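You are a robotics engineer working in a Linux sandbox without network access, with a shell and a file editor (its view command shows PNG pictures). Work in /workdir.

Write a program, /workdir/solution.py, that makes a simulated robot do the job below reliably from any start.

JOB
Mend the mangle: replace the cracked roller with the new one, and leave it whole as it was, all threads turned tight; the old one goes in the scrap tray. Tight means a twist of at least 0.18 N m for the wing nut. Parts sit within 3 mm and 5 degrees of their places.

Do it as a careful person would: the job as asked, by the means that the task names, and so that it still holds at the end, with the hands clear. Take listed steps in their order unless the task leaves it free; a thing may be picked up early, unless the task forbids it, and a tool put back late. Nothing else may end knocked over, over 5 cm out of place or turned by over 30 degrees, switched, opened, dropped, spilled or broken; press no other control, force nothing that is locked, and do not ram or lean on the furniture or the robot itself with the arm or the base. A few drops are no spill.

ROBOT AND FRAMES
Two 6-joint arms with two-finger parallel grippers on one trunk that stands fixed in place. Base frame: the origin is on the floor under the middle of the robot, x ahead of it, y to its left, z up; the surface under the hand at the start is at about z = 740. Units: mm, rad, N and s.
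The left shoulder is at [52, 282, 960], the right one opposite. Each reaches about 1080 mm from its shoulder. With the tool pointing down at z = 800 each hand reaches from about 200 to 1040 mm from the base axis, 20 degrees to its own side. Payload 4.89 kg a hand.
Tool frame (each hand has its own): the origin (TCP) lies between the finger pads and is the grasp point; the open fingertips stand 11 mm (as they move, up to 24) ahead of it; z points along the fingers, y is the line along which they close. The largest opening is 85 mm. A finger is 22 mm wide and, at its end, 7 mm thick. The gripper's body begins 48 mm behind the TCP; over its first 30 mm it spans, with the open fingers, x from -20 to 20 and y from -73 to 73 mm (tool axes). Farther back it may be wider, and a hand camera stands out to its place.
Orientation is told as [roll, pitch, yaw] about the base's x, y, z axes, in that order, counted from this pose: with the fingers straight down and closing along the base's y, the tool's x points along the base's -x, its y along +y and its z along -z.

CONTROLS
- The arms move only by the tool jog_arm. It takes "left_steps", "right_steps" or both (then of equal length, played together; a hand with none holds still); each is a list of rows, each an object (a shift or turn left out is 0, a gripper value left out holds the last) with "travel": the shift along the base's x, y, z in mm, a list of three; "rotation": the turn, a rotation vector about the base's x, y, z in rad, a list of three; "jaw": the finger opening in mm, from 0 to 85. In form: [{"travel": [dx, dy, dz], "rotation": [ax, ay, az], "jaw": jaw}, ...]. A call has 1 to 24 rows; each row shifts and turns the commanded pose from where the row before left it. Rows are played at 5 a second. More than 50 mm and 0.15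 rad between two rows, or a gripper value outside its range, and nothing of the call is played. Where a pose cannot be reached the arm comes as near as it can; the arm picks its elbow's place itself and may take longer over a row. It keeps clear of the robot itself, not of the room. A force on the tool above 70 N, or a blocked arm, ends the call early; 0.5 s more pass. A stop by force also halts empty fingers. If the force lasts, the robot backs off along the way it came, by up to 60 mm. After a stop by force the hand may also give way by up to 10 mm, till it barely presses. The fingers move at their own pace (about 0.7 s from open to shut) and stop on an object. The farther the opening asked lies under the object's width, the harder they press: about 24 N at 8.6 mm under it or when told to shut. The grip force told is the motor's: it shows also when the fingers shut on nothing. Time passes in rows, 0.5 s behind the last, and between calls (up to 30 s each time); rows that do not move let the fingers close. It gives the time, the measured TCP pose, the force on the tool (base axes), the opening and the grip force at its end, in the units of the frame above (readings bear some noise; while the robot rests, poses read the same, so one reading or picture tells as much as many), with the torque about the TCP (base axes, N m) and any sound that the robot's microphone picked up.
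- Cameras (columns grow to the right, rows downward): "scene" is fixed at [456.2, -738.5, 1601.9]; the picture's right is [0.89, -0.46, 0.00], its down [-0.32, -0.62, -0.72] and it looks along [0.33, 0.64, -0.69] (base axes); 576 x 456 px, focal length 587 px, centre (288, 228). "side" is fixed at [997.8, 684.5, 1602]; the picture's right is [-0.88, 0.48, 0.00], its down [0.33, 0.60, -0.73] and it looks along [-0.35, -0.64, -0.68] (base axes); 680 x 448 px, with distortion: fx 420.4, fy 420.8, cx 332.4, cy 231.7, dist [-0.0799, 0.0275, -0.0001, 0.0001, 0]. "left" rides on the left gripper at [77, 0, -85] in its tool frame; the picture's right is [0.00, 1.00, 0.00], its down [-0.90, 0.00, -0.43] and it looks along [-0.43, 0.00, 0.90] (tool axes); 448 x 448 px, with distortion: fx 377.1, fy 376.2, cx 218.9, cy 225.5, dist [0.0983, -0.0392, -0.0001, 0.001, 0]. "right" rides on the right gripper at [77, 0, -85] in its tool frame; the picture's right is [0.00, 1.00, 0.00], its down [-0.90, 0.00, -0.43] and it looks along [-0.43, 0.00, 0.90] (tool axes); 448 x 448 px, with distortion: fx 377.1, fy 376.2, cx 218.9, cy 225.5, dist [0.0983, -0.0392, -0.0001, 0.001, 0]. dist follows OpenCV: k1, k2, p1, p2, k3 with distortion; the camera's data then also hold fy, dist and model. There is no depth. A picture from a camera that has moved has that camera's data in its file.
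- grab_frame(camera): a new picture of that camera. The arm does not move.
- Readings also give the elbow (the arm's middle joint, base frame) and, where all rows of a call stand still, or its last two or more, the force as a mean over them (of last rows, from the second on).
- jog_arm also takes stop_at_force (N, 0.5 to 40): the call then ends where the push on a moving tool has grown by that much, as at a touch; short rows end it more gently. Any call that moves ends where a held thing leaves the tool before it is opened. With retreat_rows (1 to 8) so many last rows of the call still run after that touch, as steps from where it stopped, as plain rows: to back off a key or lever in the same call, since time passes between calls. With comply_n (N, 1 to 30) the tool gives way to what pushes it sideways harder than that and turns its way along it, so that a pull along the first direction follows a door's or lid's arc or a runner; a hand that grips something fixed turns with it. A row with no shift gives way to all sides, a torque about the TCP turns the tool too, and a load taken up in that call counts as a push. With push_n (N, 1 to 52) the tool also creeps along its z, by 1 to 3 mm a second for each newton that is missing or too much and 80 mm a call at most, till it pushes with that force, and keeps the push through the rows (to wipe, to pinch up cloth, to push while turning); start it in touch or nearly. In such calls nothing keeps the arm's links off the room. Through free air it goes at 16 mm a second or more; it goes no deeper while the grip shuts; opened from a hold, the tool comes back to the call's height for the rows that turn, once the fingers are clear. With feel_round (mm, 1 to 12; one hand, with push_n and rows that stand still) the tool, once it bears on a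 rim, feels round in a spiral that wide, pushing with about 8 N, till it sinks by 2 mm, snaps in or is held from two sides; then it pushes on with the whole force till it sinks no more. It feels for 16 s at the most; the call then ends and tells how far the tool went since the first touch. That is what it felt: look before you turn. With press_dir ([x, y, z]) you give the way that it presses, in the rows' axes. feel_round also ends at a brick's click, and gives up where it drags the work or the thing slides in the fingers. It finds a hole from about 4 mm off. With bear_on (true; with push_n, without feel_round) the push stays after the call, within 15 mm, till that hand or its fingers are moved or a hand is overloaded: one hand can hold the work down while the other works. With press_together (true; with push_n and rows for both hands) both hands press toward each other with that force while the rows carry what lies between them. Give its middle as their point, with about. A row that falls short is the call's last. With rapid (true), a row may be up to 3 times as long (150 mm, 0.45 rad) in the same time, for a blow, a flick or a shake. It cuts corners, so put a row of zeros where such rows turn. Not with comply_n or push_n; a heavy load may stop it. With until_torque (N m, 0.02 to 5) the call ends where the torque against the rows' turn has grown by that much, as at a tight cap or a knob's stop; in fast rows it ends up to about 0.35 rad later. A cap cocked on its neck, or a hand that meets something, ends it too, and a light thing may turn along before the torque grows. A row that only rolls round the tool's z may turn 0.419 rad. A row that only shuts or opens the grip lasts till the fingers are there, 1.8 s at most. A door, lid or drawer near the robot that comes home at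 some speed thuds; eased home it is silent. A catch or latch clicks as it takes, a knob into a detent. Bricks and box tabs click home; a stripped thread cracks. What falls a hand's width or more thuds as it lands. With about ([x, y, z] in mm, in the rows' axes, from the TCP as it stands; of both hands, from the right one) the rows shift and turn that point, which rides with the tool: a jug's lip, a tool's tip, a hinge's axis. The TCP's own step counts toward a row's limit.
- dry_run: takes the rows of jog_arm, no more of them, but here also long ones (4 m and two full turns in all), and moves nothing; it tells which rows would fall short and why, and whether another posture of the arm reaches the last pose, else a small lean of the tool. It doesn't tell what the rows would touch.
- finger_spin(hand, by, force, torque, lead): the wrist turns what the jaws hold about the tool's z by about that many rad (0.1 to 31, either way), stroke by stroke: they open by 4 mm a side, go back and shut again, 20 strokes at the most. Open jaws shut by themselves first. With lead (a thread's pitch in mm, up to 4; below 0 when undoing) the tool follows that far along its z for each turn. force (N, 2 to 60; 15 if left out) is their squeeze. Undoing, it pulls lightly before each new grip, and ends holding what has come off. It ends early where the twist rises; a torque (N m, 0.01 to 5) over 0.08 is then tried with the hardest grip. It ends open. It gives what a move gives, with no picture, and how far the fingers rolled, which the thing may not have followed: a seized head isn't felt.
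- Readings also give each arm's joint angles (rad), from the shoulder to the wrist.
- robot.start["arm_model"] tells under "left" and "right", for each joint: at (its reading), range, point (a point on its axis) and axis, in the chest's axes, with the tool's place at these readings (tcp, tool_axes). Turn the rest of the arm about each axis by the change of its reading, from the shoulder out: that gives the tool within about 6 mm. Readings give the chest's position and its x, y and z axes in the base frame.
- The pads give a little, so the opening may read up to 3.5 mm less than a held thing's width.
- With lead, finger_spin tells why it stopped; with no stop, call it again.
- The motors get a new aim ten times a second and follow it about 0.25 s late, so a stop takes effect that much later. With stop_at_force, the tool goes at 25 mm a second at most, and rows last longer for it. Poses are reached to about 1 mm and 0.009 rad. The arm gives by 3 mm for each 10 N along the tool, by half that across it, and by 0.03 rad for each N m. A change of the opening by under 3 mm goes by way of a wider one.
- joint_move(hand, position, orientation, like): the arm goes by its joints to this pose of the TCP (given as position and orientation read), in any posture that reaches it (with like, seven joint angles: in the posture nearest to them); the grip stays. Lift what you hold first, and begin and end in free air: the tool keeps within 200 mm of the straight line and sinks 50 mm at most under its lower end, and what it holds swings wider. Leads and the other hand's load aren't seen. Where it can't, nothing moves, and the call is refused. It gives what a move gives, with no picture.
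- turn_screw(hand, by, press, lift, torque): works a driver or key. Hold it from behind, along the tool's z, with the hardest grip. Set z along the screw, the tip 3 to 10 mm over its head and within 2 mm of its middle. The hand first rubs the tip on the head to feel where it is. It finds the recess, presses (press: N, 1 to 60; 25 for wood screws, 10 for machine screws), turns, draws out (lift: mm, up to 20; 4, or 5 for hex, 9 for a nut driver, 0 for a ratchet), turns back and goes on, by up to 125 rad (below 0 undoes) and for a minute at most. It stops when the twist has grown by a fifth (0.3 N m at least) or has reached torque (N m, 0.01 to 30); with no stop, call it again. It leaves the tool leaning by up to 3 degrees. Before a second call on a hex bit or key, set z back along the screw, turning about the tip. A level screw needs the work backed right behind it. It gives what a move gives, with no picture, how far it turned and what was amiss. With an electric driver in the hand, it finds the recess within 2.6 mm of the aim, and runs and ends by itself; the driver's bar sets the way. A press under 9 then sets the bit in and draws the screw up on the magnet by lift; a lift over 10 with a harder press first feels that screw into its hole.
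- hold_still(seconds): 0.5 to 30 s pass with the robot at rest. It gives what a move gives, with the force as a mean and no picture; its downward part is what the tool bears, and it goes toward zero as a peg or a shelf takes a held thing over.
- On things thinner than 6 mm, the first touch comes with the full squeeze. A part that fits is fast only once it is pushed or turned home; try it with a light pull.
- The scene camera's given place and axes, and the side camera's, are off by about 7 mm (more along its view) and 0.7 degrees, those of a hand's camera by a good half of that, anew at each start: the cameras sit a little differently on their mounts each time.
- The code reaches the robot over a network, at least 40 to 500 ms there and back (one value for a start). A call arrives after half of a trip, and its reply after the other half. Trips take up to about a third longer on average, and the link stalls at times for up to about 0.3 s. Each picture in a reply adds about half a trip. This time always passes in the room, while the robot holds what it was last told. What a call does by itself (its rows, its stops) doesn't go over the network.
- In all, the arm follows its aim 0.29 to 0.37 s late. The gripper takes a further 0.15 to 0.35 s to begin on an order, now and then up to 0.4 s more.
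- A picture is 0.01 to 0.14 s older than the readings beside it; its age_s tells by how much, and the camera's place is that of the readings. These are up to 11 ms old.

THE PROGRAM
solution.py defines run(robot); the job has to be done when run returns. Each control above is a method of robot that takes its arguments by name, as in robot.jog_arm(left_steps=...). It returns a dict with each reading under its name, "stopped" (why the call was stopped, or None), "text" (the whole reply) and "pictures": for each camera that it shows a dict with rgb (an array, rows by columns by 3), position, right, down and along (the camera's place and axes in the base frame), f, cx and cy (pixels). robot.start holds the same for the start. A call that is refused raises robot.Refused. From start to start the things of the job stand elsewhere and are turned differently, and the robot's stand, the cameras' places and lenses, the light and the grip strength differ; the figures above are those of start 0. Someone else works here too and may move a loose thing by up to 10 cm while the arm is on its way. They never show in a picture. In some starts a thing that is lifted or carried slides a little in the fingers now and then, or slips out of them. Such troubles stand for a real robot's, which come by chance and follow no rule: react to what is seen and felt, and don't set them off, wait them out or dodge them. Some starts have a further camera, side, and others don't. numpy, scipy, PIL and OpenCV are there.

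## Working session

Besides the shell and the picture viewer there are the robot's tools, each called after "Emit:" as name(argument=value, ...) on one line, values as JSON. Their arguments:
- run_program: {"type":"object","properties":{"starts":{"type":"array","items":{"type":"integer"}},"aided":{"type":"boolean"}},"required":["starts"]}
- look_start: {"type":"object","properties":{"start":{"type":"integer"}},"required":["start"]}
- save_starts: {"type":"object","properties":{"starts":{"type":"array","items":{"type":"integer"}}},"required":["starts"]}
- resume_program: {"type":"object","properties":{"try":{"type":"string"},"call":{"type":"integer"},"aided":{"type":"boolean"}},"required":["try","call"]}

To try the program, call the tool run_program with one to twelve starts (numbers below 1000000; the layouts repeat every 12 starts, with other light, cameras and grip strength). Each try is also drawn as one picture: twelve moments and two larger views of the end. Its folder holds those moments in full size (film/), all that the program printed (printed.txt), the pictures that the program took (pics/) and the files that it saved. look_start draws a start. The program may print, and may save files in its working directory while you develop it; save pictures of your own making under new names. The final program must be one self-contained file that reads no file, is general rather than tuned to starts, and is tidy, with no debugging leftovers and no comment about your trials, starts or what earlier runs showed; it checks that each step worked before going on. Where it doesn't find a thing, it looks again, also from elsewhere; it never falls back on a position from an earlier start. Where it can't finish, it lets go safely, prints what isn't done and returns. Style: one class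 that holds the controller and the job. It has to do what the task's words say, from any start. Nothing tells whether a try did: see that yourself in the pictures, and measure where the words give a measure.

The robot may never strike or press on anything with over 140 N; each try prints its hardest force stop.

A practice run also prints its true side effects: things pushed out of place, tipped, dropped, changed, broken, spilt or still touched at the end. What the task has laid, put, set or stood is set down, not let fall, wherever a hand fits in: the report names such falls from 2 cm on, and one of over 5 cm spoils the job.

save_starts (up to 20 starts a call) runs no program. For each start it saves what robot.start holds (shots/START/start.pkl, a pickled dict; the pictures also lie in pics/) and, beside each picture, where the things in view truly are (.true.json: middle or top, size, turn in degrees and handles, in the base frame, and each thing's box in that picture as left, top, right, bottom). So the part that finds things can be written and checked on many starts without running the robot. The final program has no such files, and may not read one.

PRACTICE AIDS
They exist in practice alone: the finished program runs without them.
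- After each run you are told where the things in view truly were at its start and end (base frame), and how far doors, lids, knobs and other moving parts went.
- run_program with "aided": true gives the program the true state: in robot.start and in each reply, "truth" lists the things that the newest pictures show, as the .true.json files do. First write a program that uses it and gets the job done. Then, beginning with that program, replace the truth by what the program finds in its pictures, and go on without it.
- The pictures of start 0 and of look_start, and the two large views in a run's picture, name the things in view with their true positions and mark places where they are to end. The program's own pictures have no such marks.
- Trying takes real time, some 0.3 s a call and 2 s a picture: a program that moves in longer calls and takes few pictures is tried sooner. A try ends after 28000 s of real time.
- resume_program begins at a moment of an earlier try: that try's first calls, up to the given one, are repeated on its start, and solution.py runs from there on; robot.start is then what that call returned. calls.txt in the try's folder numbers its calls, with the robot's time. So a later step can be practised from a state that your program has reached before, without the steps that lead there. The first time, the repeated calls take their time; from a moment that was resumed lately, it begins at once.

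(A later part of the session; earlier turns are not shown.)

```bash
cd /workdir && ls && wc -l src/*.py && cat dev/mk.sh && cat dev/ed.py
```

```text
dev
pics
runs
shots
solution.py
src
start0
tmp
  154 src/a_geom.py
  117 src/b_parts.py
  249 src/c_vis.py
  907 src/d_job.py
 1427 total
#!/bin/bash
cd /workdir; cat src/a_geom.py src/b_parts.py src/c_vis.py src/d_job.py "$@" > solution.py; python -c "
import time;t=time.time();exec(open('solution.py').read());print('ok',round(time.time()-t,1))"
def sub(f,a,b,n=1):
    s=open(f).read(); assert s.count(a)>=1,(f,a); open(f,'w').write(s.replace(a,b) if n==0 else s.replace(a,b,n))
def swap(f,name,text):
    """replace the def `name` (method or function) by text"""
    import re
    s=open(f).read(); m=re.search(r'^( *)def '+name+r'\(',s,re.M); ind=m.group(1)
    e=re.search(r'\n\n+(?= {0,%d}\S)'%len(ind),s[m.start():])
    end=m.start()+e.start()+1 if e else len(s)
    open(f,'w').write(s[:m.start()]+text.lstrip('\n')+s[end:])
A,B,C,D,H='src/a_geom.py','src/b_parts.py','src/c_vis.py','src/d_job.py','dev/hook.py'
```

```bash
cd /workdir && sed -n 1,420p src/d_job.py
```

```text
# ---------------------------------------------------------------- the robot and the job

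HANDS = ("left", "right")
OTHER = {"left": "right", "right": "left"}
SIDE = {"left": 1, "right": -1}
DOWN = turn(PI * Y)
ARM_SPAN = 806       # upper arm and forearm, all but stretched
LOW = 108            # a hand this far above the table carries its load clear of loose parts
HIGH = 300           # and this far, clear of all that stands on the table
RUN_IN = 55          # the last stretch to a grip is gone slowly, along the fingers
EMPTY = 1.3          # fingers that shut farther than this hold nothing
TIGHT = 0.40         # twist for the wing nuts, safely above the 0.18 N m asked for
SEEN = 0.5           # least support for a thing to count as seen
CELL = 10            # of the table's map
GRID = np.stack(np.meshgrid(np.arange(100, 1300, CELL), np.arange(-900, 900, CELL), indexing="ij"), axis=-1)
LYING = (10, 10, 0.5, 0.02, 0.02, 0.3)
LOOSE = (10, 10, 10, 0.2, 0.2, 0.3)


class Setback(Exception):
    """A step went wrong and is to be tried afresh."""


def wrap(angle, period=2 * PI):
    return (angle + period / 2) % period - period / 2


def raised(pose, height):
    return shift(height * Z) @ pose


def backed(tool, distance):
    return tool @ shift(-distance * Z)


def rows_along(poses):
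    return [{"travel": (place_of(b) - place_of(a)).tolist(), "rotation": rotation_between(a, b).tolist()}
            for a, b in zip(poses, poses[1:])]


def changed(record, **changes):
    return SimpleNamespace(**{**vars(record), **changes})


def new_thing(name, seat=None, parking=None):
    """Seat and parking are in the mangle's frame. While a hand holds the thing, in_hand is its pose there."""
    return SimpleNamespace(key=object(), name=name, seat=seat, parking=parking, pose=None, views=[], hand=None,
                           in_hand=None, grip=None, misses=[], tight=False, **KINDS[name])


class MangleMender:
    """Drives the two arms and does the job."""

    def __init__(self, robot):
        self.robot = robot
        self.state = robot.start
        self.bases = {hand: self.state["chest position"]
                      + np.dot(self.state["arm_model"][hand]["point"][0], self.state["chest axes"]) for hand in HANDS}
        self.mounts = {hand: inverse(self.tool(hand)) @ camera_pose(self.state["pictures"][hand]) for hand in HANDS}
        self.given_mounts = dict(self.mounts)
        self.wobble = {hand: np.zeros(3) for hand in HANDS}
        self.table = 740.0
        self.table_colours = {}
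        self.bare = np.zeros(GRID.shape[:2], bool)
        self.headroom = np.zeros(GRID.shape[:2])
        self.mangle = None
        self.frame, self.studs, self.crank = solid(FRAME, 5), solid(STUDS, 2), solid(CRANK, 4)
        self.fixtures = []
        self.tray = new_thing("scrap tray")
        self.old = new_thing("cracked roller", 103 * Z)
        self.new = new_thing("new roller", 103 * Z, (-170, 0))
        self.blocks = [new_thing("bearing block", side * 112 * Y + 130 * Z, (-170, side * 250)) for side in BOTH]
        self.spring = new_thing("leaf spring", 162 * Z, (-170, 0))
        self.bar = new_thing("top bar", 183.3 * Z, (-290, 0))
        self.nuts = [new_thing("wing nut", side * STUD + 202.3 * Z, (-170, side * 380)) for side in BOTH]
        self.things = [self.tray, self.old, self.new, *self.blocks, self.spring, self.bar, *self.nuts]
        inner = [piece + part.seat for part in (self.old, *self.blocks, self.spring, self.bar) for piece in part.pieces]
        self.whole = solid(FRAME + inner + [NUT[0] + nut.seat for nut in self.nuts], 6)

    # ------------------------------------------------------------ readings and what is known

    def tool(self, hand):
        pose = shift(self.state[hand + "_position"])
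        pose[:3, :3] = Rotation.from_euler("xyz", self.state[hand + "_orientation"]).as_matrix()
        return pose @ DOWN

    def opening(self, hand):
        return self.state[hand + "_opening"]

    def is_gripping(self, hand, grip):
        return max(EMPTY, grip.width - 4.5) < self.opening(hand) < grip.width + 4.5

    def load(self, hand):
        return next((thing for thing in self.things if thing.hand == hand), None)

    def seat(self, thing):
        return self.mangle @ shift(thing.seat)

    def others(self, thing):
        """Shape and pose of all that is known, but for the thing."""
        return self.fixtures + [(other.shape, other.pose) for other in self.things
                                if other.pose is not None and (thing is None or other.key is not thing.key)]

    def on_table(self, point):
        return np.append(point[:2], self.table)

    def is_aloft(self, pose):
        return pose[2, 3] > self.table + 60

    def bearing(self, hand, point):
        """The yaw of an arm whose wrist is over the point; the wrist stands 134 mm to the side of the arm."""
        x, y = (point - self.bases[hand])[:2]
        return np.arctan2(y, x) + SIDE[hand] * np.arcsin(134 / max(np.hypot(x, y), 200))

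    def room_above(self, hand, pose):
        """How far the arm can raise the tool from this pose; below zero if the pose is out of reach."""
        wrist = place_of(backed(pose, 242))
        yaw = self.bearing(hand, wrist)
        x, y, z = wrist - self.bases[hand] - 100 * unit(np.cross(pose[:3, 2], (-np.sin(yaw), np.cos(yaw), 0)))
        most = np.sqrt(max(0, ARM_SPAN ** 2 - x * x - y * y))
        return most - z if abs(z) < most else -1

    def nearer_hand(self, point):
        return min(HANDS, key=lambda hand: length(point - self.bases[hand]))

    def yaw_and_tilt(self, hand, pose):
        """The tool's turn as a yaw within the wrist's range, followed by a tilt."""
        tilt = swing(-Z, pose[:3, 2])
        ahead = -(turn(-tilt) @ pose)[:2, 0]
        middle = self.bearing(hand, place_of(pose))
        return middle + wrap(np.arctan2(ahead[1], ahead[0]) - middle), tilt

    def strain(self, hand, pose):
        """How awkward a tool pose is for an arm; infinite where it is out of the question."""
        wrist = pose[:3, 3] - 242 * pose[:3, 2] - self.bases[hand]
        if pose[2, 2] > -0.49 or length(wrist[:2]) < 250 or wrist[0] < 150 or self.room_above(hand, pose) < 0:
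            return np.inf
        yaw, tilt = self.yaw_and_tilt(hand, pose)
        roll = abs(yaw - self.bearing(hand, place_of(pose)))
        return 2 * tilt @ tilt + 0.05 * roll + (length(wrist) / 1000) ** 4 if roll < 2.7 else np.inf

    def clearance(self, shape, pose, thing=None):
        return min([gap(shape, pose, *other) for other in self.others(thing)] + [lowest(shape, pose) - self.table])

    def is_free(self, hand, pose, opening, margin=12):
        """Whether the hand with its load is clear of the table and of all that is known."""
        thing = self.load(hand)
        return (self.clearance(hand_shape(round(opening), True), pose, thing) > margin
                and (thing is None or self.clearance(thing.shape, pose @ thing.in_hand, thing) > margin))

    def is_charted(self, pose):
        """Whether nothing unknown can stand in the way of a hand at this pose."""
        cell = np.clip((pose[:2, 3] - GRID[0, 0]) // CELL, 0, np.array(self.bare.shape) - 1).astype(int)
        return pose[2, 3] > self.table + HIGH - 1 or self.headroom[tuple(cell)] > 70

    # ------------------------------------------------------------ moving

    def path(self, hand, stops, step=45):
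        """Tool poses, one for each row, along straight lines through the stops."""
        poses = [stops[0]]
        for start, end in zip(stops, stops[1:]):
            (yaw, tilt), (end_yaw, end_tilt) = self.yaw_and_tilt(hand, start), self.yaw_and_tilt(hand, end)
            travel = place_of(end) - place_of(start)
            count = int(np.ceil(max(length(travel) / step, (abs(end_yaw - yaw) + length(end_tilt - tilt)) / 0.145)
                                - 1e-4))
            poses += [shift(place_of(start) + t * travel) @ turn(tilt + t * (end_tilt - tilt))
                      @ turn((yaw + t * (end_yaw - yaw)) * Z) @ DOWN for t in np.linspace(0, 1, count + 1)[1:]]
        return poses

    def can_reach(self, hand, stops):
        poses = [self.tool(hand)]
        for stop in stops:
            poses += self.path(hand, [poses[-1], stop])[:0:-8][::-1]
        try:
            reply = self.robot.dry_run(**{hand + "_steps": rows_along(poses) or [{}]})
        except self.robot.Refused:
            return False
        return "every row is in reach" in reply["text"]

    def play(self, hand, rows, **options):
        """Play the rows; False if they were cut short. Keeps track of the hand's load."""
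        for first in range(0, len(rows), 24):
            self.state = self.robot.jog_arm(**{hand + "_steps": rows[first:first + 24]}, **options)
            for thing in self.things:
                if thing.hand:
                    self.follow_load(thing)
            if self.state["stopped"] or "out of reach" in self.state["text"]:
                return False
        return True

    def follow_load(self, thing):
        thing.pose = self.tool(thing.hand) @ thing.in_hand
        if "left the tool" in (self.state["stopped"] or "") or not self.is_gripping(thing.hand, thing.grip):
            self.state = self.robot.hold_still(seconds=1.5)
            if self.opening(thing.hand) < EMPTY:
                thing.hand = None
            raise Setback(f"the {thing.name} slipped")

    def move(self, hand, *stops, step=45, jaw=None):
        """Go through the stops in free air."""
        rows = rows_along(self.path(hand, [self.tool(hand), *stops], step)) + [{}]
        if jaw is not None:
            rows[0]["jaw"] = jaw
        if not self.play(hand, rows) or length(place_of(self.tool(hand)) - place_of(stops[-1])) > 10:
            raise Setback(f"the {hand} arm was held up")

    def creep(self, hand, pose, force, step=3):
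        """Go slowly to the pose; False if a touch of that force stopped the hand on the way."""
        rows = rows_along(self.path(hand, [self.tool(hand), pose], step))
        return self.play(hand, rows, stop_at_force=force)

    def settle(self, hand, pose):
        """Go to a pose nearby as exactly as the arm can."""
        for _ in range(3):
            tool = self.tool(hand)
            if length(place_of(tool) - place_of(pose)) < 0.6 and length(rotation_between(tool, pose)) < 0.007:
                return
            self.move(hand, pose, step=20)

    def route(self, hand, end, jaw):
        """Stops that lead up, across and down to a pose, no higher than need be."""
        start = self.tool(hand)
        short = length(start[:2, 3] - end[:2, 3]) < 30
        line = self.path(hand, [start, end], 20)
        rooms = [max(0, self.room_above(hand, pose)) for pose in line]
        openings = {round(opening) for opening in (jaw, self.opening(hand)) if opening}
        for height in self.table + np.arange(0 if short else LOW, HIGH + 40, 12):
            stops = [raised(pose, np.clip(height - pose[2, 3], 0, room)) for pose, room in zip(line, rooms)]
            if height > min(start[2, 3], end[2, 3]) - 12 and (short or all(map(self.is_charted, stops))) and all(
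                    self.is_free(hand, pose, opening) for pose in stops for opening in openings):
                break
        heights = [pose[2, 3] for pose in stops]
        bends = np.flatnonzero(np.abs(np.diff(heights, 2)) > 0.2) + 1
        return [stops[k] for k in (0, *bends, -1)] + [end]

    def travel(self, hand, pose, jaw=None):
        """Go to a pose by a clear way; over ground that isn't known to be clear, come down by feel."""
        stops = self.route(hand, pose, jaw)
        if jaw and stops[0][2, 3] > self.tool(hand)[2, 3] + 1:
            self.move(hand, stops.pop(0))
        self.move(hand, *stops[:None if self.is_charted(pose) else -1], step=28 if self.load(hand) else 45, jaw=jaw)
        if not self.is_charted(pose) and not self.creep(hand, pose, 6, 5):
            self.move(hand, stops[-2])
            raise Setback(f"something is in the way of the {hand} hand")

    def withdraw(self, hand):
        """Take an empty hand out of the other one's way."""
        home = shift(self.on_table(self.bases[hand] + 360 * X) + (HIGH + 80) * Z) @ DOWN
        if length(place_of(self.tool(hand)) - place_of(home)) > 20:
            self.travel(hand, home, jaw=85)

    def set_jaw(self, hand, opening):
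        self.play(hand, [{"jaw": opening}, {}])

    # ------------------------------------------------------------ looking

    def picture(self, hand):
        picture = self.robot.grab_frame(camera=hand)["pictures"][hand]
        colour = self.table_colours.setdefault(hand, np.median(picture["rgb"][100:300, 60:-60], axis=(0, 1)))
        hands = [(hand_shape(round(self.opening(each))), self.tool(each)) for each in HANDS]
        view = make_view(picture, self.tool(hand) @ self.mounts[hand], colour, hands)
        view.hand, view.tool = hand, self.tool(hand)
        return view

    def look(self, hand, target, heading, pitch, distance, thing=None):
        """A picture of the target, from as near to the wished heading, pitch and distance as can be had."""
        mount, other = self.mounts[hand], OTHER[hand]
        if not self.load(other):
            self.withdraw(other)
        options = []
        for aside, steeper, farther in product((0, -0.4, 0.4, -0.8, 0.8, -1.6, 1.6, 2.6), (0, 0.2, -0.2, 0.45, 0.7),
                                               (0, 40, 80, 130, 190, 260)):
            pose = turn((heading + aside) * Z) @ turn((angle_between(mount[:3, 2], Z) - pitch - steeper) * Y) @ DOWN
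            eye = target - (distance + farther) * (pose @ mount)[:3, 2]
            pose = shift(eye - place_of(pose @ mount)) @ pose
            if np.isfinite(self.strain(hand, pose)) and self.is_charted(pose):
                blocked = any(hidden(shape, transform(inverse(at), [target]), transform(inverse(at), eye))[0]
                              for shape, at in self.others(thing))
                options.append((abs(aside) + 2 * abs(steeper) + farther / 200 + 2 * blocked, pose))
        for _, pose in sorted(options, key=lambda option: option[0])[:40]:
            if (self.is_free(hand, pose, 85, 25)
                    and gap(hand_shape(85, True), pose, hand_shape(85, True), self.tool(other)) > 10
                    and self.can_reach(hand, self.route(hand, pose, 85))):
                self.travel(hand, pose, jaw=85)
                return self.picture(hand)
        return None

    def survey(self):
        """Look over the table, find the mangle, and learn from it how the cameras sit."""
        views = []
        for x, y, pitch in ((720, 60, 0.3), (800, 360, 0.45), (500, 330, 0.0), (450, 0, 0.0), (950, 100, 0.7)):
            looks = [self.look(hand, self.on_table((x, y * SIDE[hand])), 0, pitch, 620) for hand in HANDS]
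            views += [view for view in looks if view]
            if len(views) >= 6 and self.find_mangle(views):
                break
        else:
            raise RuntimeError("the mangle was not found")
        close_views = self.calibrate(views)
        self.note_mangle(close_views)
        self.chart(views + close_views)
        self.fine_tune(views + close_views)
        self.note_mangle(close_views)
        for thing in (self.tray, self.new):
            ranked = [hit for view in views for hit in self.rank(
                thing, [view], search(view, thing, [(place_of(self.mangle), 620)]), LYING)]
            thing.pose = max(ranked, key=lambda hit: hit[0])[1] if ranked else None

    def note_mangle(self, views):
        """Enter the mangle with its parts among the known things, with the crank at the end where it is seen."""
        self.table = self.mangle[2, 3]
        self.fixtures = [(self.frame, self.mangle), (self.studs, self.mangle)]
        for thing in (self.old, *self.blocks, self.spring, self.bar, *self.nuts):
            thing.pose = self.seat(thing)
        self.fixtures.append((self.crank, max(self.mangle, self.mangle @ HALF_TURN,
                                              key=lambda pose: support(self.crank, pose, views, self.others(None)))))

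    def find_mangle(self, views):
        """Find the top bar in one of the views, with the rest of the mangle under it."""
        flat_bar = changed(self.bar, lies=[lie for lie in self.bar.lies if lie[2, 2] > 0.9])
        best = 0.45
        for view in views:
            for pose in search(view, flat_bar, [(self.on_table((700, 0)) + FRAME_TOP * Z, 530)])[::3]:
                pose = fit(self.whole, pose @ shift(-self.bar.seat), [view], [], (20, 20, 5, 0.01, 0.01, 0.1))
                mark = support(self.whole, pose, [view], [])
                if mark > best:
                    best, self.mangle = mark, pose if pose[0, 0] > 0 else pose @ HALF_TURN
            if best > 0.7:
                break
        return self.mangle is not None

    def calibrate(self, far_views):
        """Fit the mangle's pose and the cameras' mounts to pictures from several sides."""
        views = []
        heading = np.arctan2(self.mangle[1, 0], self.mangle[0, 0])
        for hand in HANDS:
            side = SIDE[hand]
            for y, z, aside, pitch, distance in ((40, 120, 0, 1.0, 330), (60, 130, -0.8, 0.8, 300),
                                                 (90, 150, -1.57, 0.5, 260), (60, 150, 1.3, 0.3, 260)):
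                views.append(self.look(hand, transform(self.mangle, (0, y * side, z)), heading + aside * side, pitch,
                                       distance))
        views = [view for view in views if view]
        found, rough = [], self.mangle
        random = np.random.default_rng(0)
        for scatter in (0, 1, 1, 1, 1, 1, 1, 1):
            self.mangle = rough @ shift(scatter * random.normal(0, 4, 3))
            self.mounts = {hand: mount @ shift(scatter * random.normal(0, 3, 3))
                           for hand, mount in self.given_mounts.items()}
            for reach in (26, 22, 18, 16, 13, 10, 8, 6, 4, 3, 2, 2):
                self.adjust(far_views + views, reach)
            mark = min(support(self.whole, self.mangle, [view], []) for view in views)
            found.append((mark, self.mangle, self.mounts))
            if mark > 0.6:
                break
        mark, self.mangle, self.mounts = max(found, key=lambda hit: hit[0])
        if mark < 0.4:
            raise RuntimeError("the pictures of the mangle do not agree")
        for view in far_views + views:
            view.pose = view.tool @ self.mounts[view.hand]
        return views

    def fine_tune(self, views):
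        """Add pictures from right above the nuts, half a turn apart: they fix the mounts at the fingers' range."""
        for hand, nut in zip(HANDS, self.nuts):
            for way in BOTH:
                target = place_of(nut.pose)
                view = self.look(hand, target, self.bearing(hand, target) + way * PI / 2, 0.44, 155, nut)
                views = views + [view] * 3 if view else views
        for reach in (8, 6, 5, 4, 3, 3, 2, 2):
            self.adjust(views, reach)

    def adjust(self, views, reach):
        """One least-squares step on the mangle's pose and both mounts."""
        level = shift(self.on_table(place_of(self.mangle))) @ turn(np.arctan2(self.mangle[1, 0], self.mangle[0, 0]) * Z)
        stiffness = 1 / np.square((50, 50, 1, 1e-4, 1e-4, 0.1) + 2 * (1, 1, 1, 0.002, 0.002, 0.002))
        strayed = [twist_between(level, self.mangle)] + [twist_between(self.given_mounts[hand], self.mounts[hand])
                                                         for hand in HANDS]
        matrix, pull = np.diag(stiffness), -stiffness * np.concatenate(strayed)
        for view in views:
            view.pose = view.tool @ self.mounts[view.hand]
            points, offsets, weights, gradients = edge_terms(view, self.whole, self.mangle, [], reach)
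            rows = np.hstack([twist_rows(self.mangle, points, gradients)]
                             + [-twist_rows(view.pose, points, gradients) * (hand == view.hand) for hand in HANDS])
            matrix += (rows.T * weights) @ rows / reach ** 2
            pull += (rows.T * weights) @ offsets / reach ** 2
        steps = np.linalg.solve(matrix, pull).reshape(3, 6)
        self.mangle = twisted(self.mangle, steps[0])
        self.mounts = {hand: twisted(self.mounts[hand], step) for hand, step in zip(HANDS, steps[1:])}

    def chart(self, views):
        """Map where the table is bare, and how far each place is from anything unknown."""
        points = np.dstack([GRID, np.full(self.bare.shape, self.table)])
        for view in views:
            plain = (likeness(view.image, TABLE) > 0.5) & (np.max(edge_maps(view.image), axis=0) < 0.45)
            plain = cv2.erode((plain & (view.masked == 0)).astype(np.uint8), np.ones((7, 7)))
            self.bare |= sample(plain, project(view, points)) > 0
        by_mangle = (np.abs(transform(inverse(self.mangle), points)[..., :2]) < (130, 230)).all(axis=-1)
        self.headroom = CELL * cv2.distanceTransform((self.bare | by_mangle).astype(np.uint8), cv2.DIST_L2, 3)

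    def rank(self, thing, views, starts, slack):
        """Fit the thing from each start: (support, pose), best first, without what clashes with known things."""
        others, ranked = self.others(thing), []
        for start in starts:
            pose = fit(thing.shape, start, views, others, slack)
            mark = support(thing.shape, pose, views, others, thing.colour)
            if mark > 0.3 and lowest(thing.shape, pose) > self.table - 5 and all(
                    gap(thing.shape, pose, shape, at) > -5 for shape, at in others if shape is not self.studs):
                ranked.append((mark, pose))
        return sorted(ranked, key=lambda hit: -hit[0])

    def perches(self, thing):
        """Poses that a part may take over its seat: home, or caught at one end or both."""
        if thing.seat is None:
            return []
        seat = self.seat(thing)
        if thing.shape.radius < 50:
            heights, yaws = ((0, 7), range(0, 180, 20)) if thing.pieces is NUT else ((0, 25, 48), (0,))
            return [raised(seat, height) @ turn(np.radians(yaw) * Z) for height in heights for yaw in yaws]
        heights = (0, 30, 55, 80) if thing.pieces is ROLLER else (0, 13, 26)
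        return [raised(seat, (a + b) / 2) @ turn((a - b) / 224 * X) for a in heights for b in heights]
```

```bash
cd /workdir && sed -n 420,907p src/d_job.py
```

```text
        return [raised(seat, (a + b) / 2) @ turn((a - b) / 224 * X) for a in heights for b in heights]

    def inspect(self, thing, spot, expected, aside):
        """Look for the thing around a spot, and make sure of a find from a second side."""
        hand = self.nearer_hand(spot)
        distance = 270 if thing.shape.radius < 50 else 350
        aloft = self.is_aloft(shift(spot))
        heading = aside + (-0.6 * SIDE[hand] if aloft else self.bearing(hand, spot))
        view = self.look(hand, spot, heading, 0.6 if aloft else 0.3, distance + 70 * (expected is None), thing)
        if view is None:
            return False
        if expected is not None:
            for mark, pose in self.rank(thing, [view], [expected], LYING):
                if mark > SEEN + 0.12 and apart(thing, pose, expected) < (2.5 if aloft else 8):
                    thing.pose, thing.views = pose, [view]
                    return True
        areas, starts = [(self.on_table(spot), 170)], []
        if length(spot[:2] - self.mangle[:2, 3]) < 250:
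            top = FRAME_TOP + (16 if thing.pieces is NUT else 0)
            levels = (top,) if thing.shape.radius < 50 else (FRAME_TOP - 50, FRAME_TOP, STUD_TOP)
            areas += [(transform(self.mangle, (0, y, level)), 40) for level in levels
                      for y in ((-95, 0, 95) if thing.shape.radius < 50 else (0,))]
            starts = self.perches(thing)
        ranked = self.rank(thing, [view], starts + search(view, thing, areas), (10, 10, 3, 0.1, 0.1, 0.3))
        for _ in range(2):
            if not ranked or ranked[0][0] < SEEN - 0.08:
                break
            place = place_of(ranked[0][1])
            near = [(mark, pose) for mark, pose in ranked if length(place_of(pose) - place) < 25]
            ranked = [(mark, pose) for mark, pose in ranked if length(place_of(pose) - place) >= 25]
            ray = place - place_of(view.pose)
            second = self.look(hand, place, heading - 1.1 * SIDE[hand], 0.6, distance - 30, thing)
            if second is None:
                continue
            starts = [shift(ray / ray[2] * up) @ pose for pose in distinct(thing, near, 4) for up in (0, 10, 20)]
            starts += distinct(thing, sweep(second, thing, self.on_table(place), 16 * thing.cell), 4)
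            for mark, pose in self.rank(thing, [view, second], starts, LOOSE)[:1]:
                if mark > SEEN:
                    thing.pose, thing.views = pose, [view, second]
                    return True
        return False

    def locate(self, thing):
        """Find the thing where it was last known, or else ever farther from there."""
        last = self.mangle if thing.pose is None else thing.pose
        thing.pose = None
        resting = self.clearance(thing.shape, last, thing) < 6
        below = self.on_table(place_of(last)) + 10 * Z
        steps = sorted(product(range(-3, 4), repeat=2), key=lambda step: (np.hypot(*step), step[0]))
        spots = [below + 190 * (u * X + v * Y) for u, v in steps]
        spots = [spot for spot in spots if spot[0] > 200 and length(spot - self.bases[self.nearer_hand(spot)]) < 1080]
        looks = [(place_of(last), last, 0)] * int(resting)
        looks += [(spot, None, aside) for chosen, aside in ((spots[:1], 0), (spots[:1], 1.5), (spots[:1], -1.5),
                                                            (spots[1:9], 0), (spots[:5], 2.4), (spots[9:], 0))
                  for spot in chosen]
        if not any(self.inspect(thing, *look) for look in looks):
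            raise RuntimeError(f"the {thing.name} was not found")
        self.true_up(thing)
        if thing.pose[:3, 1] @ last[:3, 1] < 0:
            thing.pose = thing.pose @ HALF_TURN

    def true_up(self, thing):
        """Make a seen pose exact where the table or a stud dictates it."""
        if thing.pieces is ROLLER:
            thing.pose = thing.pose @ turn(np.arctan2(thing.pose[2, 0], thing.pose[2, 2]) * Y)
        level = thing.pose @ turn(swing(self.same_way_up(thing), thing.pose[2, :3]))
        lying = raised(level, self.table - lowest(thing.shape, level))
        if apart(thing, thing.pose, lying) < 4:
            thing.pose = lying
        elif self.is_on_stud(thing) and thing.pose[2, 3] < self.seat(thing)[2, 3] + 7:
            thing.pose = shift(place_of(self.seat(thing)) - place_of(level)) @ level
            thing.pose[2, 3] = max(thing.pose[2, 3], level[2, 3])

    def confirm(self, hand, thing):
        """From close by, make sure that the thing still lies where it was found, and sharpen its pose."""
        view, others = self.picture(hand), self.others(thing)
        thing.views.append(view)
        pose = fit(thing.shape, thing.pose, thing.views, others, (3, 3, 2, 0.05, 0.05, 0.1))
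        if support(thing.shape, pose, [view], others, thing.colour, partly=True) < 0.4:
            raise Setback(f"the {thing.name} is no longer where it was")
        thing.pose = pose
        self.true_up(thing)

    def watch(self, hand, target, thing):
        """A picture by the other hand of what this one is working on."""
        view = self.look(OTHER[hand], target, 0.75 * SIDE[hand], 1.05, 340, thing)
        return [view] if view else []

    def measure_load(self, thing):
        """See how the thing really lies in the fingers."""
        hand, others = thing.hand, self.others(thing)
        views = self.watch(hand, place_of(thing.pose), thing) + [self.picture(hand)]
        pads = self.tool(hand)
        pads[:3, 3] = transform(thing.pose, thing.grip.point)
        slack = (6, 0.3, 6, 0.01, 0.2, 0.01)
        reach = thing.shape.radius
        found = []
        for slide, sink, tip in product((0, -0.12, 0.12, -0.24, 0.24), (0, 6), (0, -0.12, 0.12, -0.3, 0.3)):
            frame = pads @ shift((slide * reach, 0, sink)) @ turn(tip * Y)
            pose = fit(thing.shape, frame @ inverse(pads) @ thing.pose, views, others, slack, frame,
                       (10, 7, 5, 4, 3, 2, 2))
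            found.append((support(thing.shape, pose, views, others, thing.colour, partly=True), pose))
            if found[-1][0] > 0.68:
                break
        mark, pose = max(found, key=lambda hit: hit[0])
        if mark < 0.4:
            raise Setback(f"the {thing.name} is not well in the fingers")
        thing.pose, thing.in_hand = pose, inverse(self.tool(hand)) @ pose

    # ------------------------------------------------------------ picking and placing

    def parking_spots(self, thing, wish):
        """(cost, point) of bare places on the table with room for the thing, near the wished one."""
        bare = self.bare.astype(np.uint8)
        for shape, pose in self.others(thing):
            cells = (transform(pose, shape.corners)[:, :2] - GRID[0, 0]) / CELL
            cv2.fillConvexPoly(bare, cv2.convexHull(cells[:, ::-1].round().astype(np.int32)), 0)
        room = CELL * cv2.distanceTransform(bare, cv2.DIST_L2, 3)
        room = np.min([np.roll(room, (self.mangle[:2, 1] * along / CELL).round().astype(int), (0, 1))
                       for along in np.linspace(-1, 1, 5) * (thing.shape.radius - 20)], axis=0)
        costs = length(GRID - wish[:2]) / 150 + np.square(np.maximum(0, 130 - room) / 50)
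        costs[room < 50] = np.inf
        spots = []
        while len(spots) < 5 and np.isfinite(costs.min()):
            cell = np.unravel_index(costs.argmin(), costs.shape)
            spots.append((costs[cell], self.on_table(GRID[cell])))
            costs[length(GRID - GRID[cell]) < 90] = np.inf
        return spots

    def table_goals(self, thing, ups, wish=None):
        """(cost, pose) of the thing lying on a free place, with one of its (cost, direction) ups upward."""
        wish = transform(self.mangle, (*thing.parking, 0)) if wish is None else wish
        goals = []
        for (cost, spot), (extra, up) in product(self.parking_spots(thing, wish), ups):
            lie = turn(PI * Y) if up[2] < -0.99 else turn(swing(up, Z))
            for yaw in range(0, 360, 30 if thing.shape.radius < 50 else 180):
                pose = self.mangle @ turn(np.radians(yaw) * Z) @ lie
                pose[:3, 3] = spot - lowest(thing.shape, lie) * Z
                goals.append((cost + extra, pose))
        return goals

    def same_way_up(self, thing):
        """Of the directions that can point up when the thing lies, the one that is nearest to it now."""
        return max(thing.ups, key=lambda up: up @ thing.pose[2, :3])

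    def plan(self, thing, goals, grips):
        """The easiest (hand, grip, goal) that takes the thing to one of the (cost, pose) goals, or None."""
        if thing.pieces is ROLLER:
            goals = [(cost, goal @ roll) for cost, goal in goals for roll in ROLLS]
        options = []
        for hand, grip in product([thing.hand] if thing.hand else HANDS, grips):
            take = thing.pose @ grip.pose
            cost = 0 if thing.hand else self.strain(hand, take) + grip.cost + sum(
                np.exp(-length(place_of(take) - place_of(miss)) / 10 - length(rotation_between(take, miss)))
                for miss in thing.misses)
            for extra, goal in goals if np.isfinite(cost) else ():
                total = cost + extra + self.strain(hand, goal @ grip.pose)
                if np.isfinite(total):
                    options.append((total + 0.05 * np.abs(goal - thing.pose)[:3, :3].sum(), hand, grip, goal))
        verdicts = {}

        def works(hand, grip, pose):
            key = (hand, id(grip), id(pose))
            if key not in verdicts:
                tool, shape = pose @ grip.pose, hand_shape(grip.opening, True)
                ahead = backed(tool, RUN_IN)
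                above = raised(ahead, max(0, min(self.table + HIGH - ahead[2, 3], self.room_above(hand, ahead))))
                rise = max(60, self.table + STUD_TOP + 30 - lowest(thing.shape, pose)) if self.is_aloft(pose) else 90
                verdicts[key] = (self.room_above(hand, tool) > rise
                                 and self.clearance(hand_shape(grip.width, True), tool, thing) > 0.3
                                 and (thing.hand or gap(hand_shape(grip.width + 6), tool, thing.shape, pose) > 0.3)
                                 and all(self.clearance(shape, step, thing) > 0.3 + min(k, 4)
                                         for k, step in enumerate(self.path(hand, [tool, ahead, above], 20)))
                                 and self.can_reach(hand, [above, ahead, tool]))
            return verdicts[key]

        for _, hand, grip, goal in sorted(options, key=lambda option: option[0])[:6000]:
            self.withdraw(OTHER[hand])
            if (thing.hand or works(hand, grip, thing.pose)) and works(hand, grip, goal):
                return hand, grip, goal
        return None

    def grasp(self, hand, thing, grip):
        self.travel(hand, backed(thing.pose @ grip.pose, RUN_IN), jaw=grip.opening)
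        self.confirm(hand, thing)
        self.settle(hand, backed(thing.pose @ grip.pose, RUN_IN - 10))
        try:
            self.creep(hand, backed(thing.pose @ grip.pose, 3), 5)
            self.confirm(hand, thing)
            target = thing.pose @ grip.pose
            thing.misses.append(target)
            self.creep(hand, target, 5, 1.5)
            if length(place_of(self.tool(hand)) - place_of(target)) > 4:
                raise Setback(f"something is in the way at the {thing.name}")
            self.set_jaw(hand, 0)
            if not self.is_gripping(hand, grip):
                raise Setback(f"the grip on the {thing.name} missed")
        except Setback:
            self.release(hand, grip.opening)
            raise
        thing.misses.pop()
        thing.hand, thing.grip, thing.in_hand = hand, grip, inverse(grip.pose)

    def release(self, hand, opening):
        thing = self.load(hand)
        if thing:
            thing.hand = None
        self.set_jaw(hand, opening)
        self.move(hand, backed(self.tool(hand), RUN_IN), step=15)

    def lift(self, thing):
        """Draw the thing gently out of whatever it lies in or on."""
        hand, tool = thing.hand, self.tool(thing.hand)
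        snug = min(0, self.clearance(thing.shape, thing.pose, thing)) - 1.5
        for way in (Z, -tool[:3, 2], Z):
            room = [self.clearance(thing.shape, shift(way * far) @ thing.pose, thing) for far in range(8, 200, 8)]
            if min(room) > snug:
                break
        far = 8 * max([k + 2 for k, free in enumerate(room) if free < 6], default=1)
        for force in (12, 16, 20):
            if self.creep(hand, shift(way * far) @ tool, force, 5):
                return
        self.creep(hand, tool, 6)
        self.release(hand, thing.grip.opening)
        raise Setback(f"the {thing.name} does not come free")

    def set_down(self, thing, goal):
        hand, aim = thing.hand, goal @ inverse(thing.in_hand)
        self.travel(hand, raised(aim, 22))
        for force in (5, 8, 8):
            self.creep(hand, raised(aim, -12), force, 2)
            if thing.pose[2, 3] < goal[2, 3] + 10:
                self.release(hand, thing.grip.opening)
                return
        raise Setback(f"something is in the way under the {thing.name}")

    def shift_to(self, thing, goals):
        """Take the thing to the best of the goals on the table; False if none can be reached."""
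        plan = self.plan(thing, goals, thing.fitting_grips if self.is_on_stud(thing) else thing.all_grips)
        if plan:
            hand, grip, goal = plan
            self.grasp(hand, thing, grip)
            if self.is_on_stud(thing):
                self.unscrew(thing)
            self.lift(thing)
            self.set_down(thing, goal)
        return bool(plan)

    def put_aside(self, thing):
        """Lay a held thing on the table."""
        grip = changed(thing.grip, pose=inverse(thing.in_hand))
        goals = self.table_goals(thing, [(0, self.same_way_up(thing))], place_of(thing.pose))
        plan = self.plan(thing, [(cost, raised(goal, 15)) for cost, goal in goals], [grip])
        hand = thing.hand
        if plan:
            self.travel(hand, raised(plan[2], 25) @ grip.pose)
        self.creep(hand, raised(self.tool(hand), self.table - self.tool(hand)[2, 3]), 5, 2)
        self.release(hand, grip.opening)

    def lower_into_seat(self, thing, goal):
        """Hold the thing over its seat, line it up by sight and lower it; feel round for the way in if it catches."""
        hand = thing.hand
        hover = self.table + STUD_TOP + 14 - lowest(thing.shape, goal)
        self.travel(hand, raised(goal, hover) @ inverse(thing.in_hand))
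        for _ in range(3):
            self.measure_load(thing)
            aim = goal @ inverse(thing.in_hand)
            if (self.clearance(hand_shape(thing.grip.width, True), aim, thing) < -1
                    or self.room_above(hand, aim) < hover):
                raise Setback(f"the {thing.name} lies askew in the fingers")
            self.settle(hand, raised(aim, hover - 8))
            self.creep(hand, raised(aim, -4), 5)
            for attempt in range(4):
                if thing.pose[2, 3] < goal[2, 3] + 1.8:
                    return
                if attempt == 0:
                    self.creep(hand, raised(aim, -4), 7)
                elif attempt < 3:
                    self.play(hand, [{}] * 4, push_n=6, feel_round=4, press_dir=[0, 0, -1])
            self.lift(thing)
            self.move(hand, raised(aim, hover))
        raise Setback(f"the {thing.name} does not go into its seat")

    # ------------------------------------------------------------ the wing nuts

    def is_on_stud(self, thing):
        if thing.pieces is not NUT:
            return False
        offset = place_of(thing.pose) - place_of(self.seat(thing))
        return length(offset[:2]) < 3 and abs(offset[2]) < 12 and thing.pose[2, 2] > 0.9

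    def roll(self, hand, yaw, travel, step=0.39, before=(), after=(), **options):
        """Roll the upright tool to a yaw while it travels; False if that was cut short.

        The tool wobbles a little as it rolls; that is learned and taken off the travel."""
        start = self.tool(hand)
        angle = yaw - self.yaw_and_tilt(hand, start)[0]
        count = int(abs(angle) / step) + 1
        row = {"rotation": [0, 0, angle / count], "travel": ((travel - angle * self.wobble[hand]) / count).tolist()}
        try:
            done = self.play(hand, [*before, *[row] * count, *after], **options)
        except self.robot.Refused:
            if step < 0.15:
                raise
            return self.roll(hand, yaw, travel, 0.14, before, after, **options)
        if done:
            self.wobble[hand][:2] += 0.04 * angle * (place_of(self.tool(hand)) - place_of(start) - travel)[:2]
        return done

    def regrip(self, hand, yaw, point):
        """Let go of the nut, roll back clear of its wings and take it again."""
        travel = 0.7 * (point - place_of(self.tool(hand)))
        done = self.roll(hand, yaw, travel, before=[{"jaw": 48}], after=[{}, {"jaw": 0}])
        if not done or not EMPTY < self.opening(hand) < 19:
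            raise Setback("the grip on the wing nut missed")

    def is_loose(self, hand):
        """Whether the nut in the fingers follows a light pull."""
        start, opening = self.tool(hand), self.opening(hand)
        self.creep(hand, raised(start, 6), 4, 2)
        return self.tool(hand)[2, 3] > start[2, 3] + 2 and self.opening(hand) > opening - 1

    def unscrew(self, nut):
        """Turn the held nut up its stud by half turns, till a light pull finds it free."""
        hand, nut.hand, nut.tight = nut.hand, None, False
        home = place_of(self.seat(nut) @ nut.grip.pose)
        middle = self.bearing(hand, home)
        height = nut.pose[2, 3] - self.seat(nut)[2, 3]
        for _ in range(24):
            rise = PITCH * (middle + PI / 2 - self.yaw_and_tilt(hand, self.tool(hand))[0]) / (2 * PI)
            height += rise
            self.roll(hand, middle + PI / 2, rise * Z)
            if height > THREAD - 1 and self.is_loose(hand):
                nut.hand = hand
                self.follow_load(nut)
                return
            self.regrip(hand, middle - PI / 2, home + min(height, THREAD) * Z)
        raise Setback("the wing nut does not come off")

    def tighten(self, hand):
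        """Turn on in small steps; True once two steps in a row have met the full twist."""
        twists = [0]
        while self.yaw_and_tilt(hand, self.tool(hand))[0] > self.bearing(hand, place_of(self.tool(hand))) - 2.5:
            self.play(hand, [{"rotation": [0, 0, -0.05]}])
            twists.append(self.state[hand + "_moment"][2])
            if min(twists[-2:]) > TIGHT:
                return True
        return False

    def screw_down(self, nut):
        """Turn the held nut down its stud by half turns, slowly near the end, till it is tight."""
        hand, nut.hand = nut.hand, None
        home = place_of(self.seat(nut) @ nut.grip.pose)
        middle = self.bearing(hand, home)
        height = min(nut.pose[2, 3] - self.seat(nut)[2, 3], THREAD)
        self.set_jaw(hand, 48)
        self.withdraw(OTHER[hand])
        self.settle(hand, shift(home + height * Z) @ turn(self.yaw_and_tilt(hand, self.tool(hand))[0] * Z) @ DOWN)
        for _ in range(20):
            self.regrip(hand, middle + PI / 2, home + max(PITCH / 2, height) * Z)
            height -= PITCH / 2
            step = 0.39 if height > 1.2 else 0.135
            if not self.roll(hand, middle - PI / 2, -PITCH / 2 * Z, step, until_torque=0.45 * TIGHT):
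                nut.tight = self.tighten(hand)
            if nut.tight:
                break
        nut.pose = self.tool(hand) @ inverse(nut.grip.pose)
        self.release(hand, 48)

    # ------------------------------------------------------------ the job

    def is_off(self, thing):
        """Whether the thing lies clear of the mangle."""
        local = transform(inverse(self.mangle) @ thing.pose, thing.shape.points)
        return local[:, 2].max() < 70 and not (np.abs(local[:, :2]) < (30, 125)).all(axis=1).any()

    def is_scrapped(self, thing):
        self.locate(self.tray)
        ends = transform(inverse(self.tray.pose) @ thing.pose, [126 * Y, -126 * Y])
        return (np.abs(ends) < (32, 143, 32)).all()

    def is_seated(self, thing):
        seat = self.seat(thing)
        if thing.pieces is NUT:
            return thing.tight and length(place_of(thing.pose) - place_of(seat)) < 2
        return length(place_of(thing.pose) - place_of(seat)) < 2.8 and apart(thing, thing.pose, seat) < 4

    def take_off(self, thing):
        if not self.shift_to(thing, self.table_goals(thing, [(0, Z), (1, self.same_way_up(thing))])):
            raise Setback(f"there is no way to take hold of the {thing.name}")

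    def scrap(self, thing):
        bed = self.tray.pose @ shift(25 * Z)
        plan = self.plan(thing, [(0, bed), (0, bed @ HALF_TURN)], thing.all_grips)
        if not plan:
            self.shift_to(thing, self.table_goals(thing, [(0, Z)], place_of(self.tray.pose) - 250 * X))
            return
        hand, grip, goal = plan
        self.grasp(hand, thing, grip)
        self.lift(thing)
        self.set_down(thing, goal)

    def put_in(self, thing):
        """Fit the part, or else bring it a step nearer to a pose from which it can be fitted."""
        is_nut = thing.pieces is NUT
        if is_nut and thing.tight:
            self.take_off(thing)
            return
        seat = raised(self.seat(thing), THREAD if is_nut else 0)
        goals = ([(0, seat @ turn(quarter * PI / 2 * Z)) for quarter in range(4)] if is_nut
                 else [(0, seat), (0 if thing is self.new else 0.6, seat @ HALF_TURN)])
        plan = self.plan(thing, goals, thing.fitting_grips)
        if not plan:
            self.set_upright(thing)
            return
        hand, grip, goal = plan
        self.grasp(hand, thing, grip)
        if not self.is_on_stud(thing):
            self.lift(thing)
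            self.lower_into_seat(thing, goal)
            thing.pose = goal
        if is_nut:
            self.screw_down(thing)
        else:
            self.release(hand, grip.opening)

    def set_upright(self, thing):
        """Lay the thing down nearer to upright, or else move it to where there is room for that."""
        now = self.same_way_up(thing)
        goals = self.table_goals(thing, [(1 - up[2], up) for up in thing.ups if up[2] > now[2] + 0.5])
        if self.shift_to(thing, goals):
            return
        stages = sorted(self.table_goals(thing, [(0, now)]), key=lambda stage: stage[0])
        useful = (stage for stage in stages
                  if not goals or self.plan(changed(thing, pose=stage[1]), goals, thing.all_grips))
        if not self.shift_to(thing, list(islice(useful, 4))):
            raise Setback(f"there is no way to take hold of the {thing.name}")

    def recover(self):
        """After a setback, lay down what the hands still hold and take them clear."""
        for _, hand in product(range(3), HANDS):
            thing, opening = self.load(hand), round(self.opening(hand))
            try:
                if thing:
                    thing.grip = changed(thing.grip, width=opening)
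                    self.lift(thing)
                    self.put_aside(thing)
                elif not self.is_free(hand, self.tool(hand), opening, 3):
                    self.release(hand, min(85, max(30, opening + 16)))
                self.withdraw(hand)
            except (Setback, self.robot.Refused) as setback:
                print(f"Setback: {setback}.")

    def see_to(self, thing, step, is_done):
        """Look at the thing and work on it, till it is seen to be done."""
        for _ in range(14):
            try:
                self.locate(thing)
                if is_done(thing):
                    return
                step(thing)
            except (Setback, self.robot.Refused) as setback:
                print(f"Setback: {setback}.")
                self.recover()
        raise RuntimeError(f"the {thing.name} would not go where it should")

    def mend(self):
        upper_parts = [*self.blocks, self.spring, self.bar, *self.nuts]
        steps = [(f"take off the {part.name}", part, self.take_off, self.is_off) for part in upper_parts[::-1]]
        steps += [("put the cracked roller in the scrap tray", self.old, self.scrap, self.is_scrapped)]
        steps += [(f"fit the {part.name}", part, self.put_in, self.is_seated) for part in [self.new] + upper_parts]
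        steps += [("check the scrap tray", self.old, self.scrap, self.is_scrapped)]
        try:
            self.survey()
            while steps:
                self.see_to(*steps[0][1:])
                steps.pop(0)
            print("The mangle is mended.")
        except (RuntimeError, Setback, self.robot.Refused) as reason:
            print(f"Stopped: {reason}. Not done: {'; '.join(step[0] for step in steps)}.")
            self.recover()
        for hand in HANDS:
            with suppress(Setback):
                self.withdraw(hand)


def run(robot):
    MangleMender(robot).mend()
```

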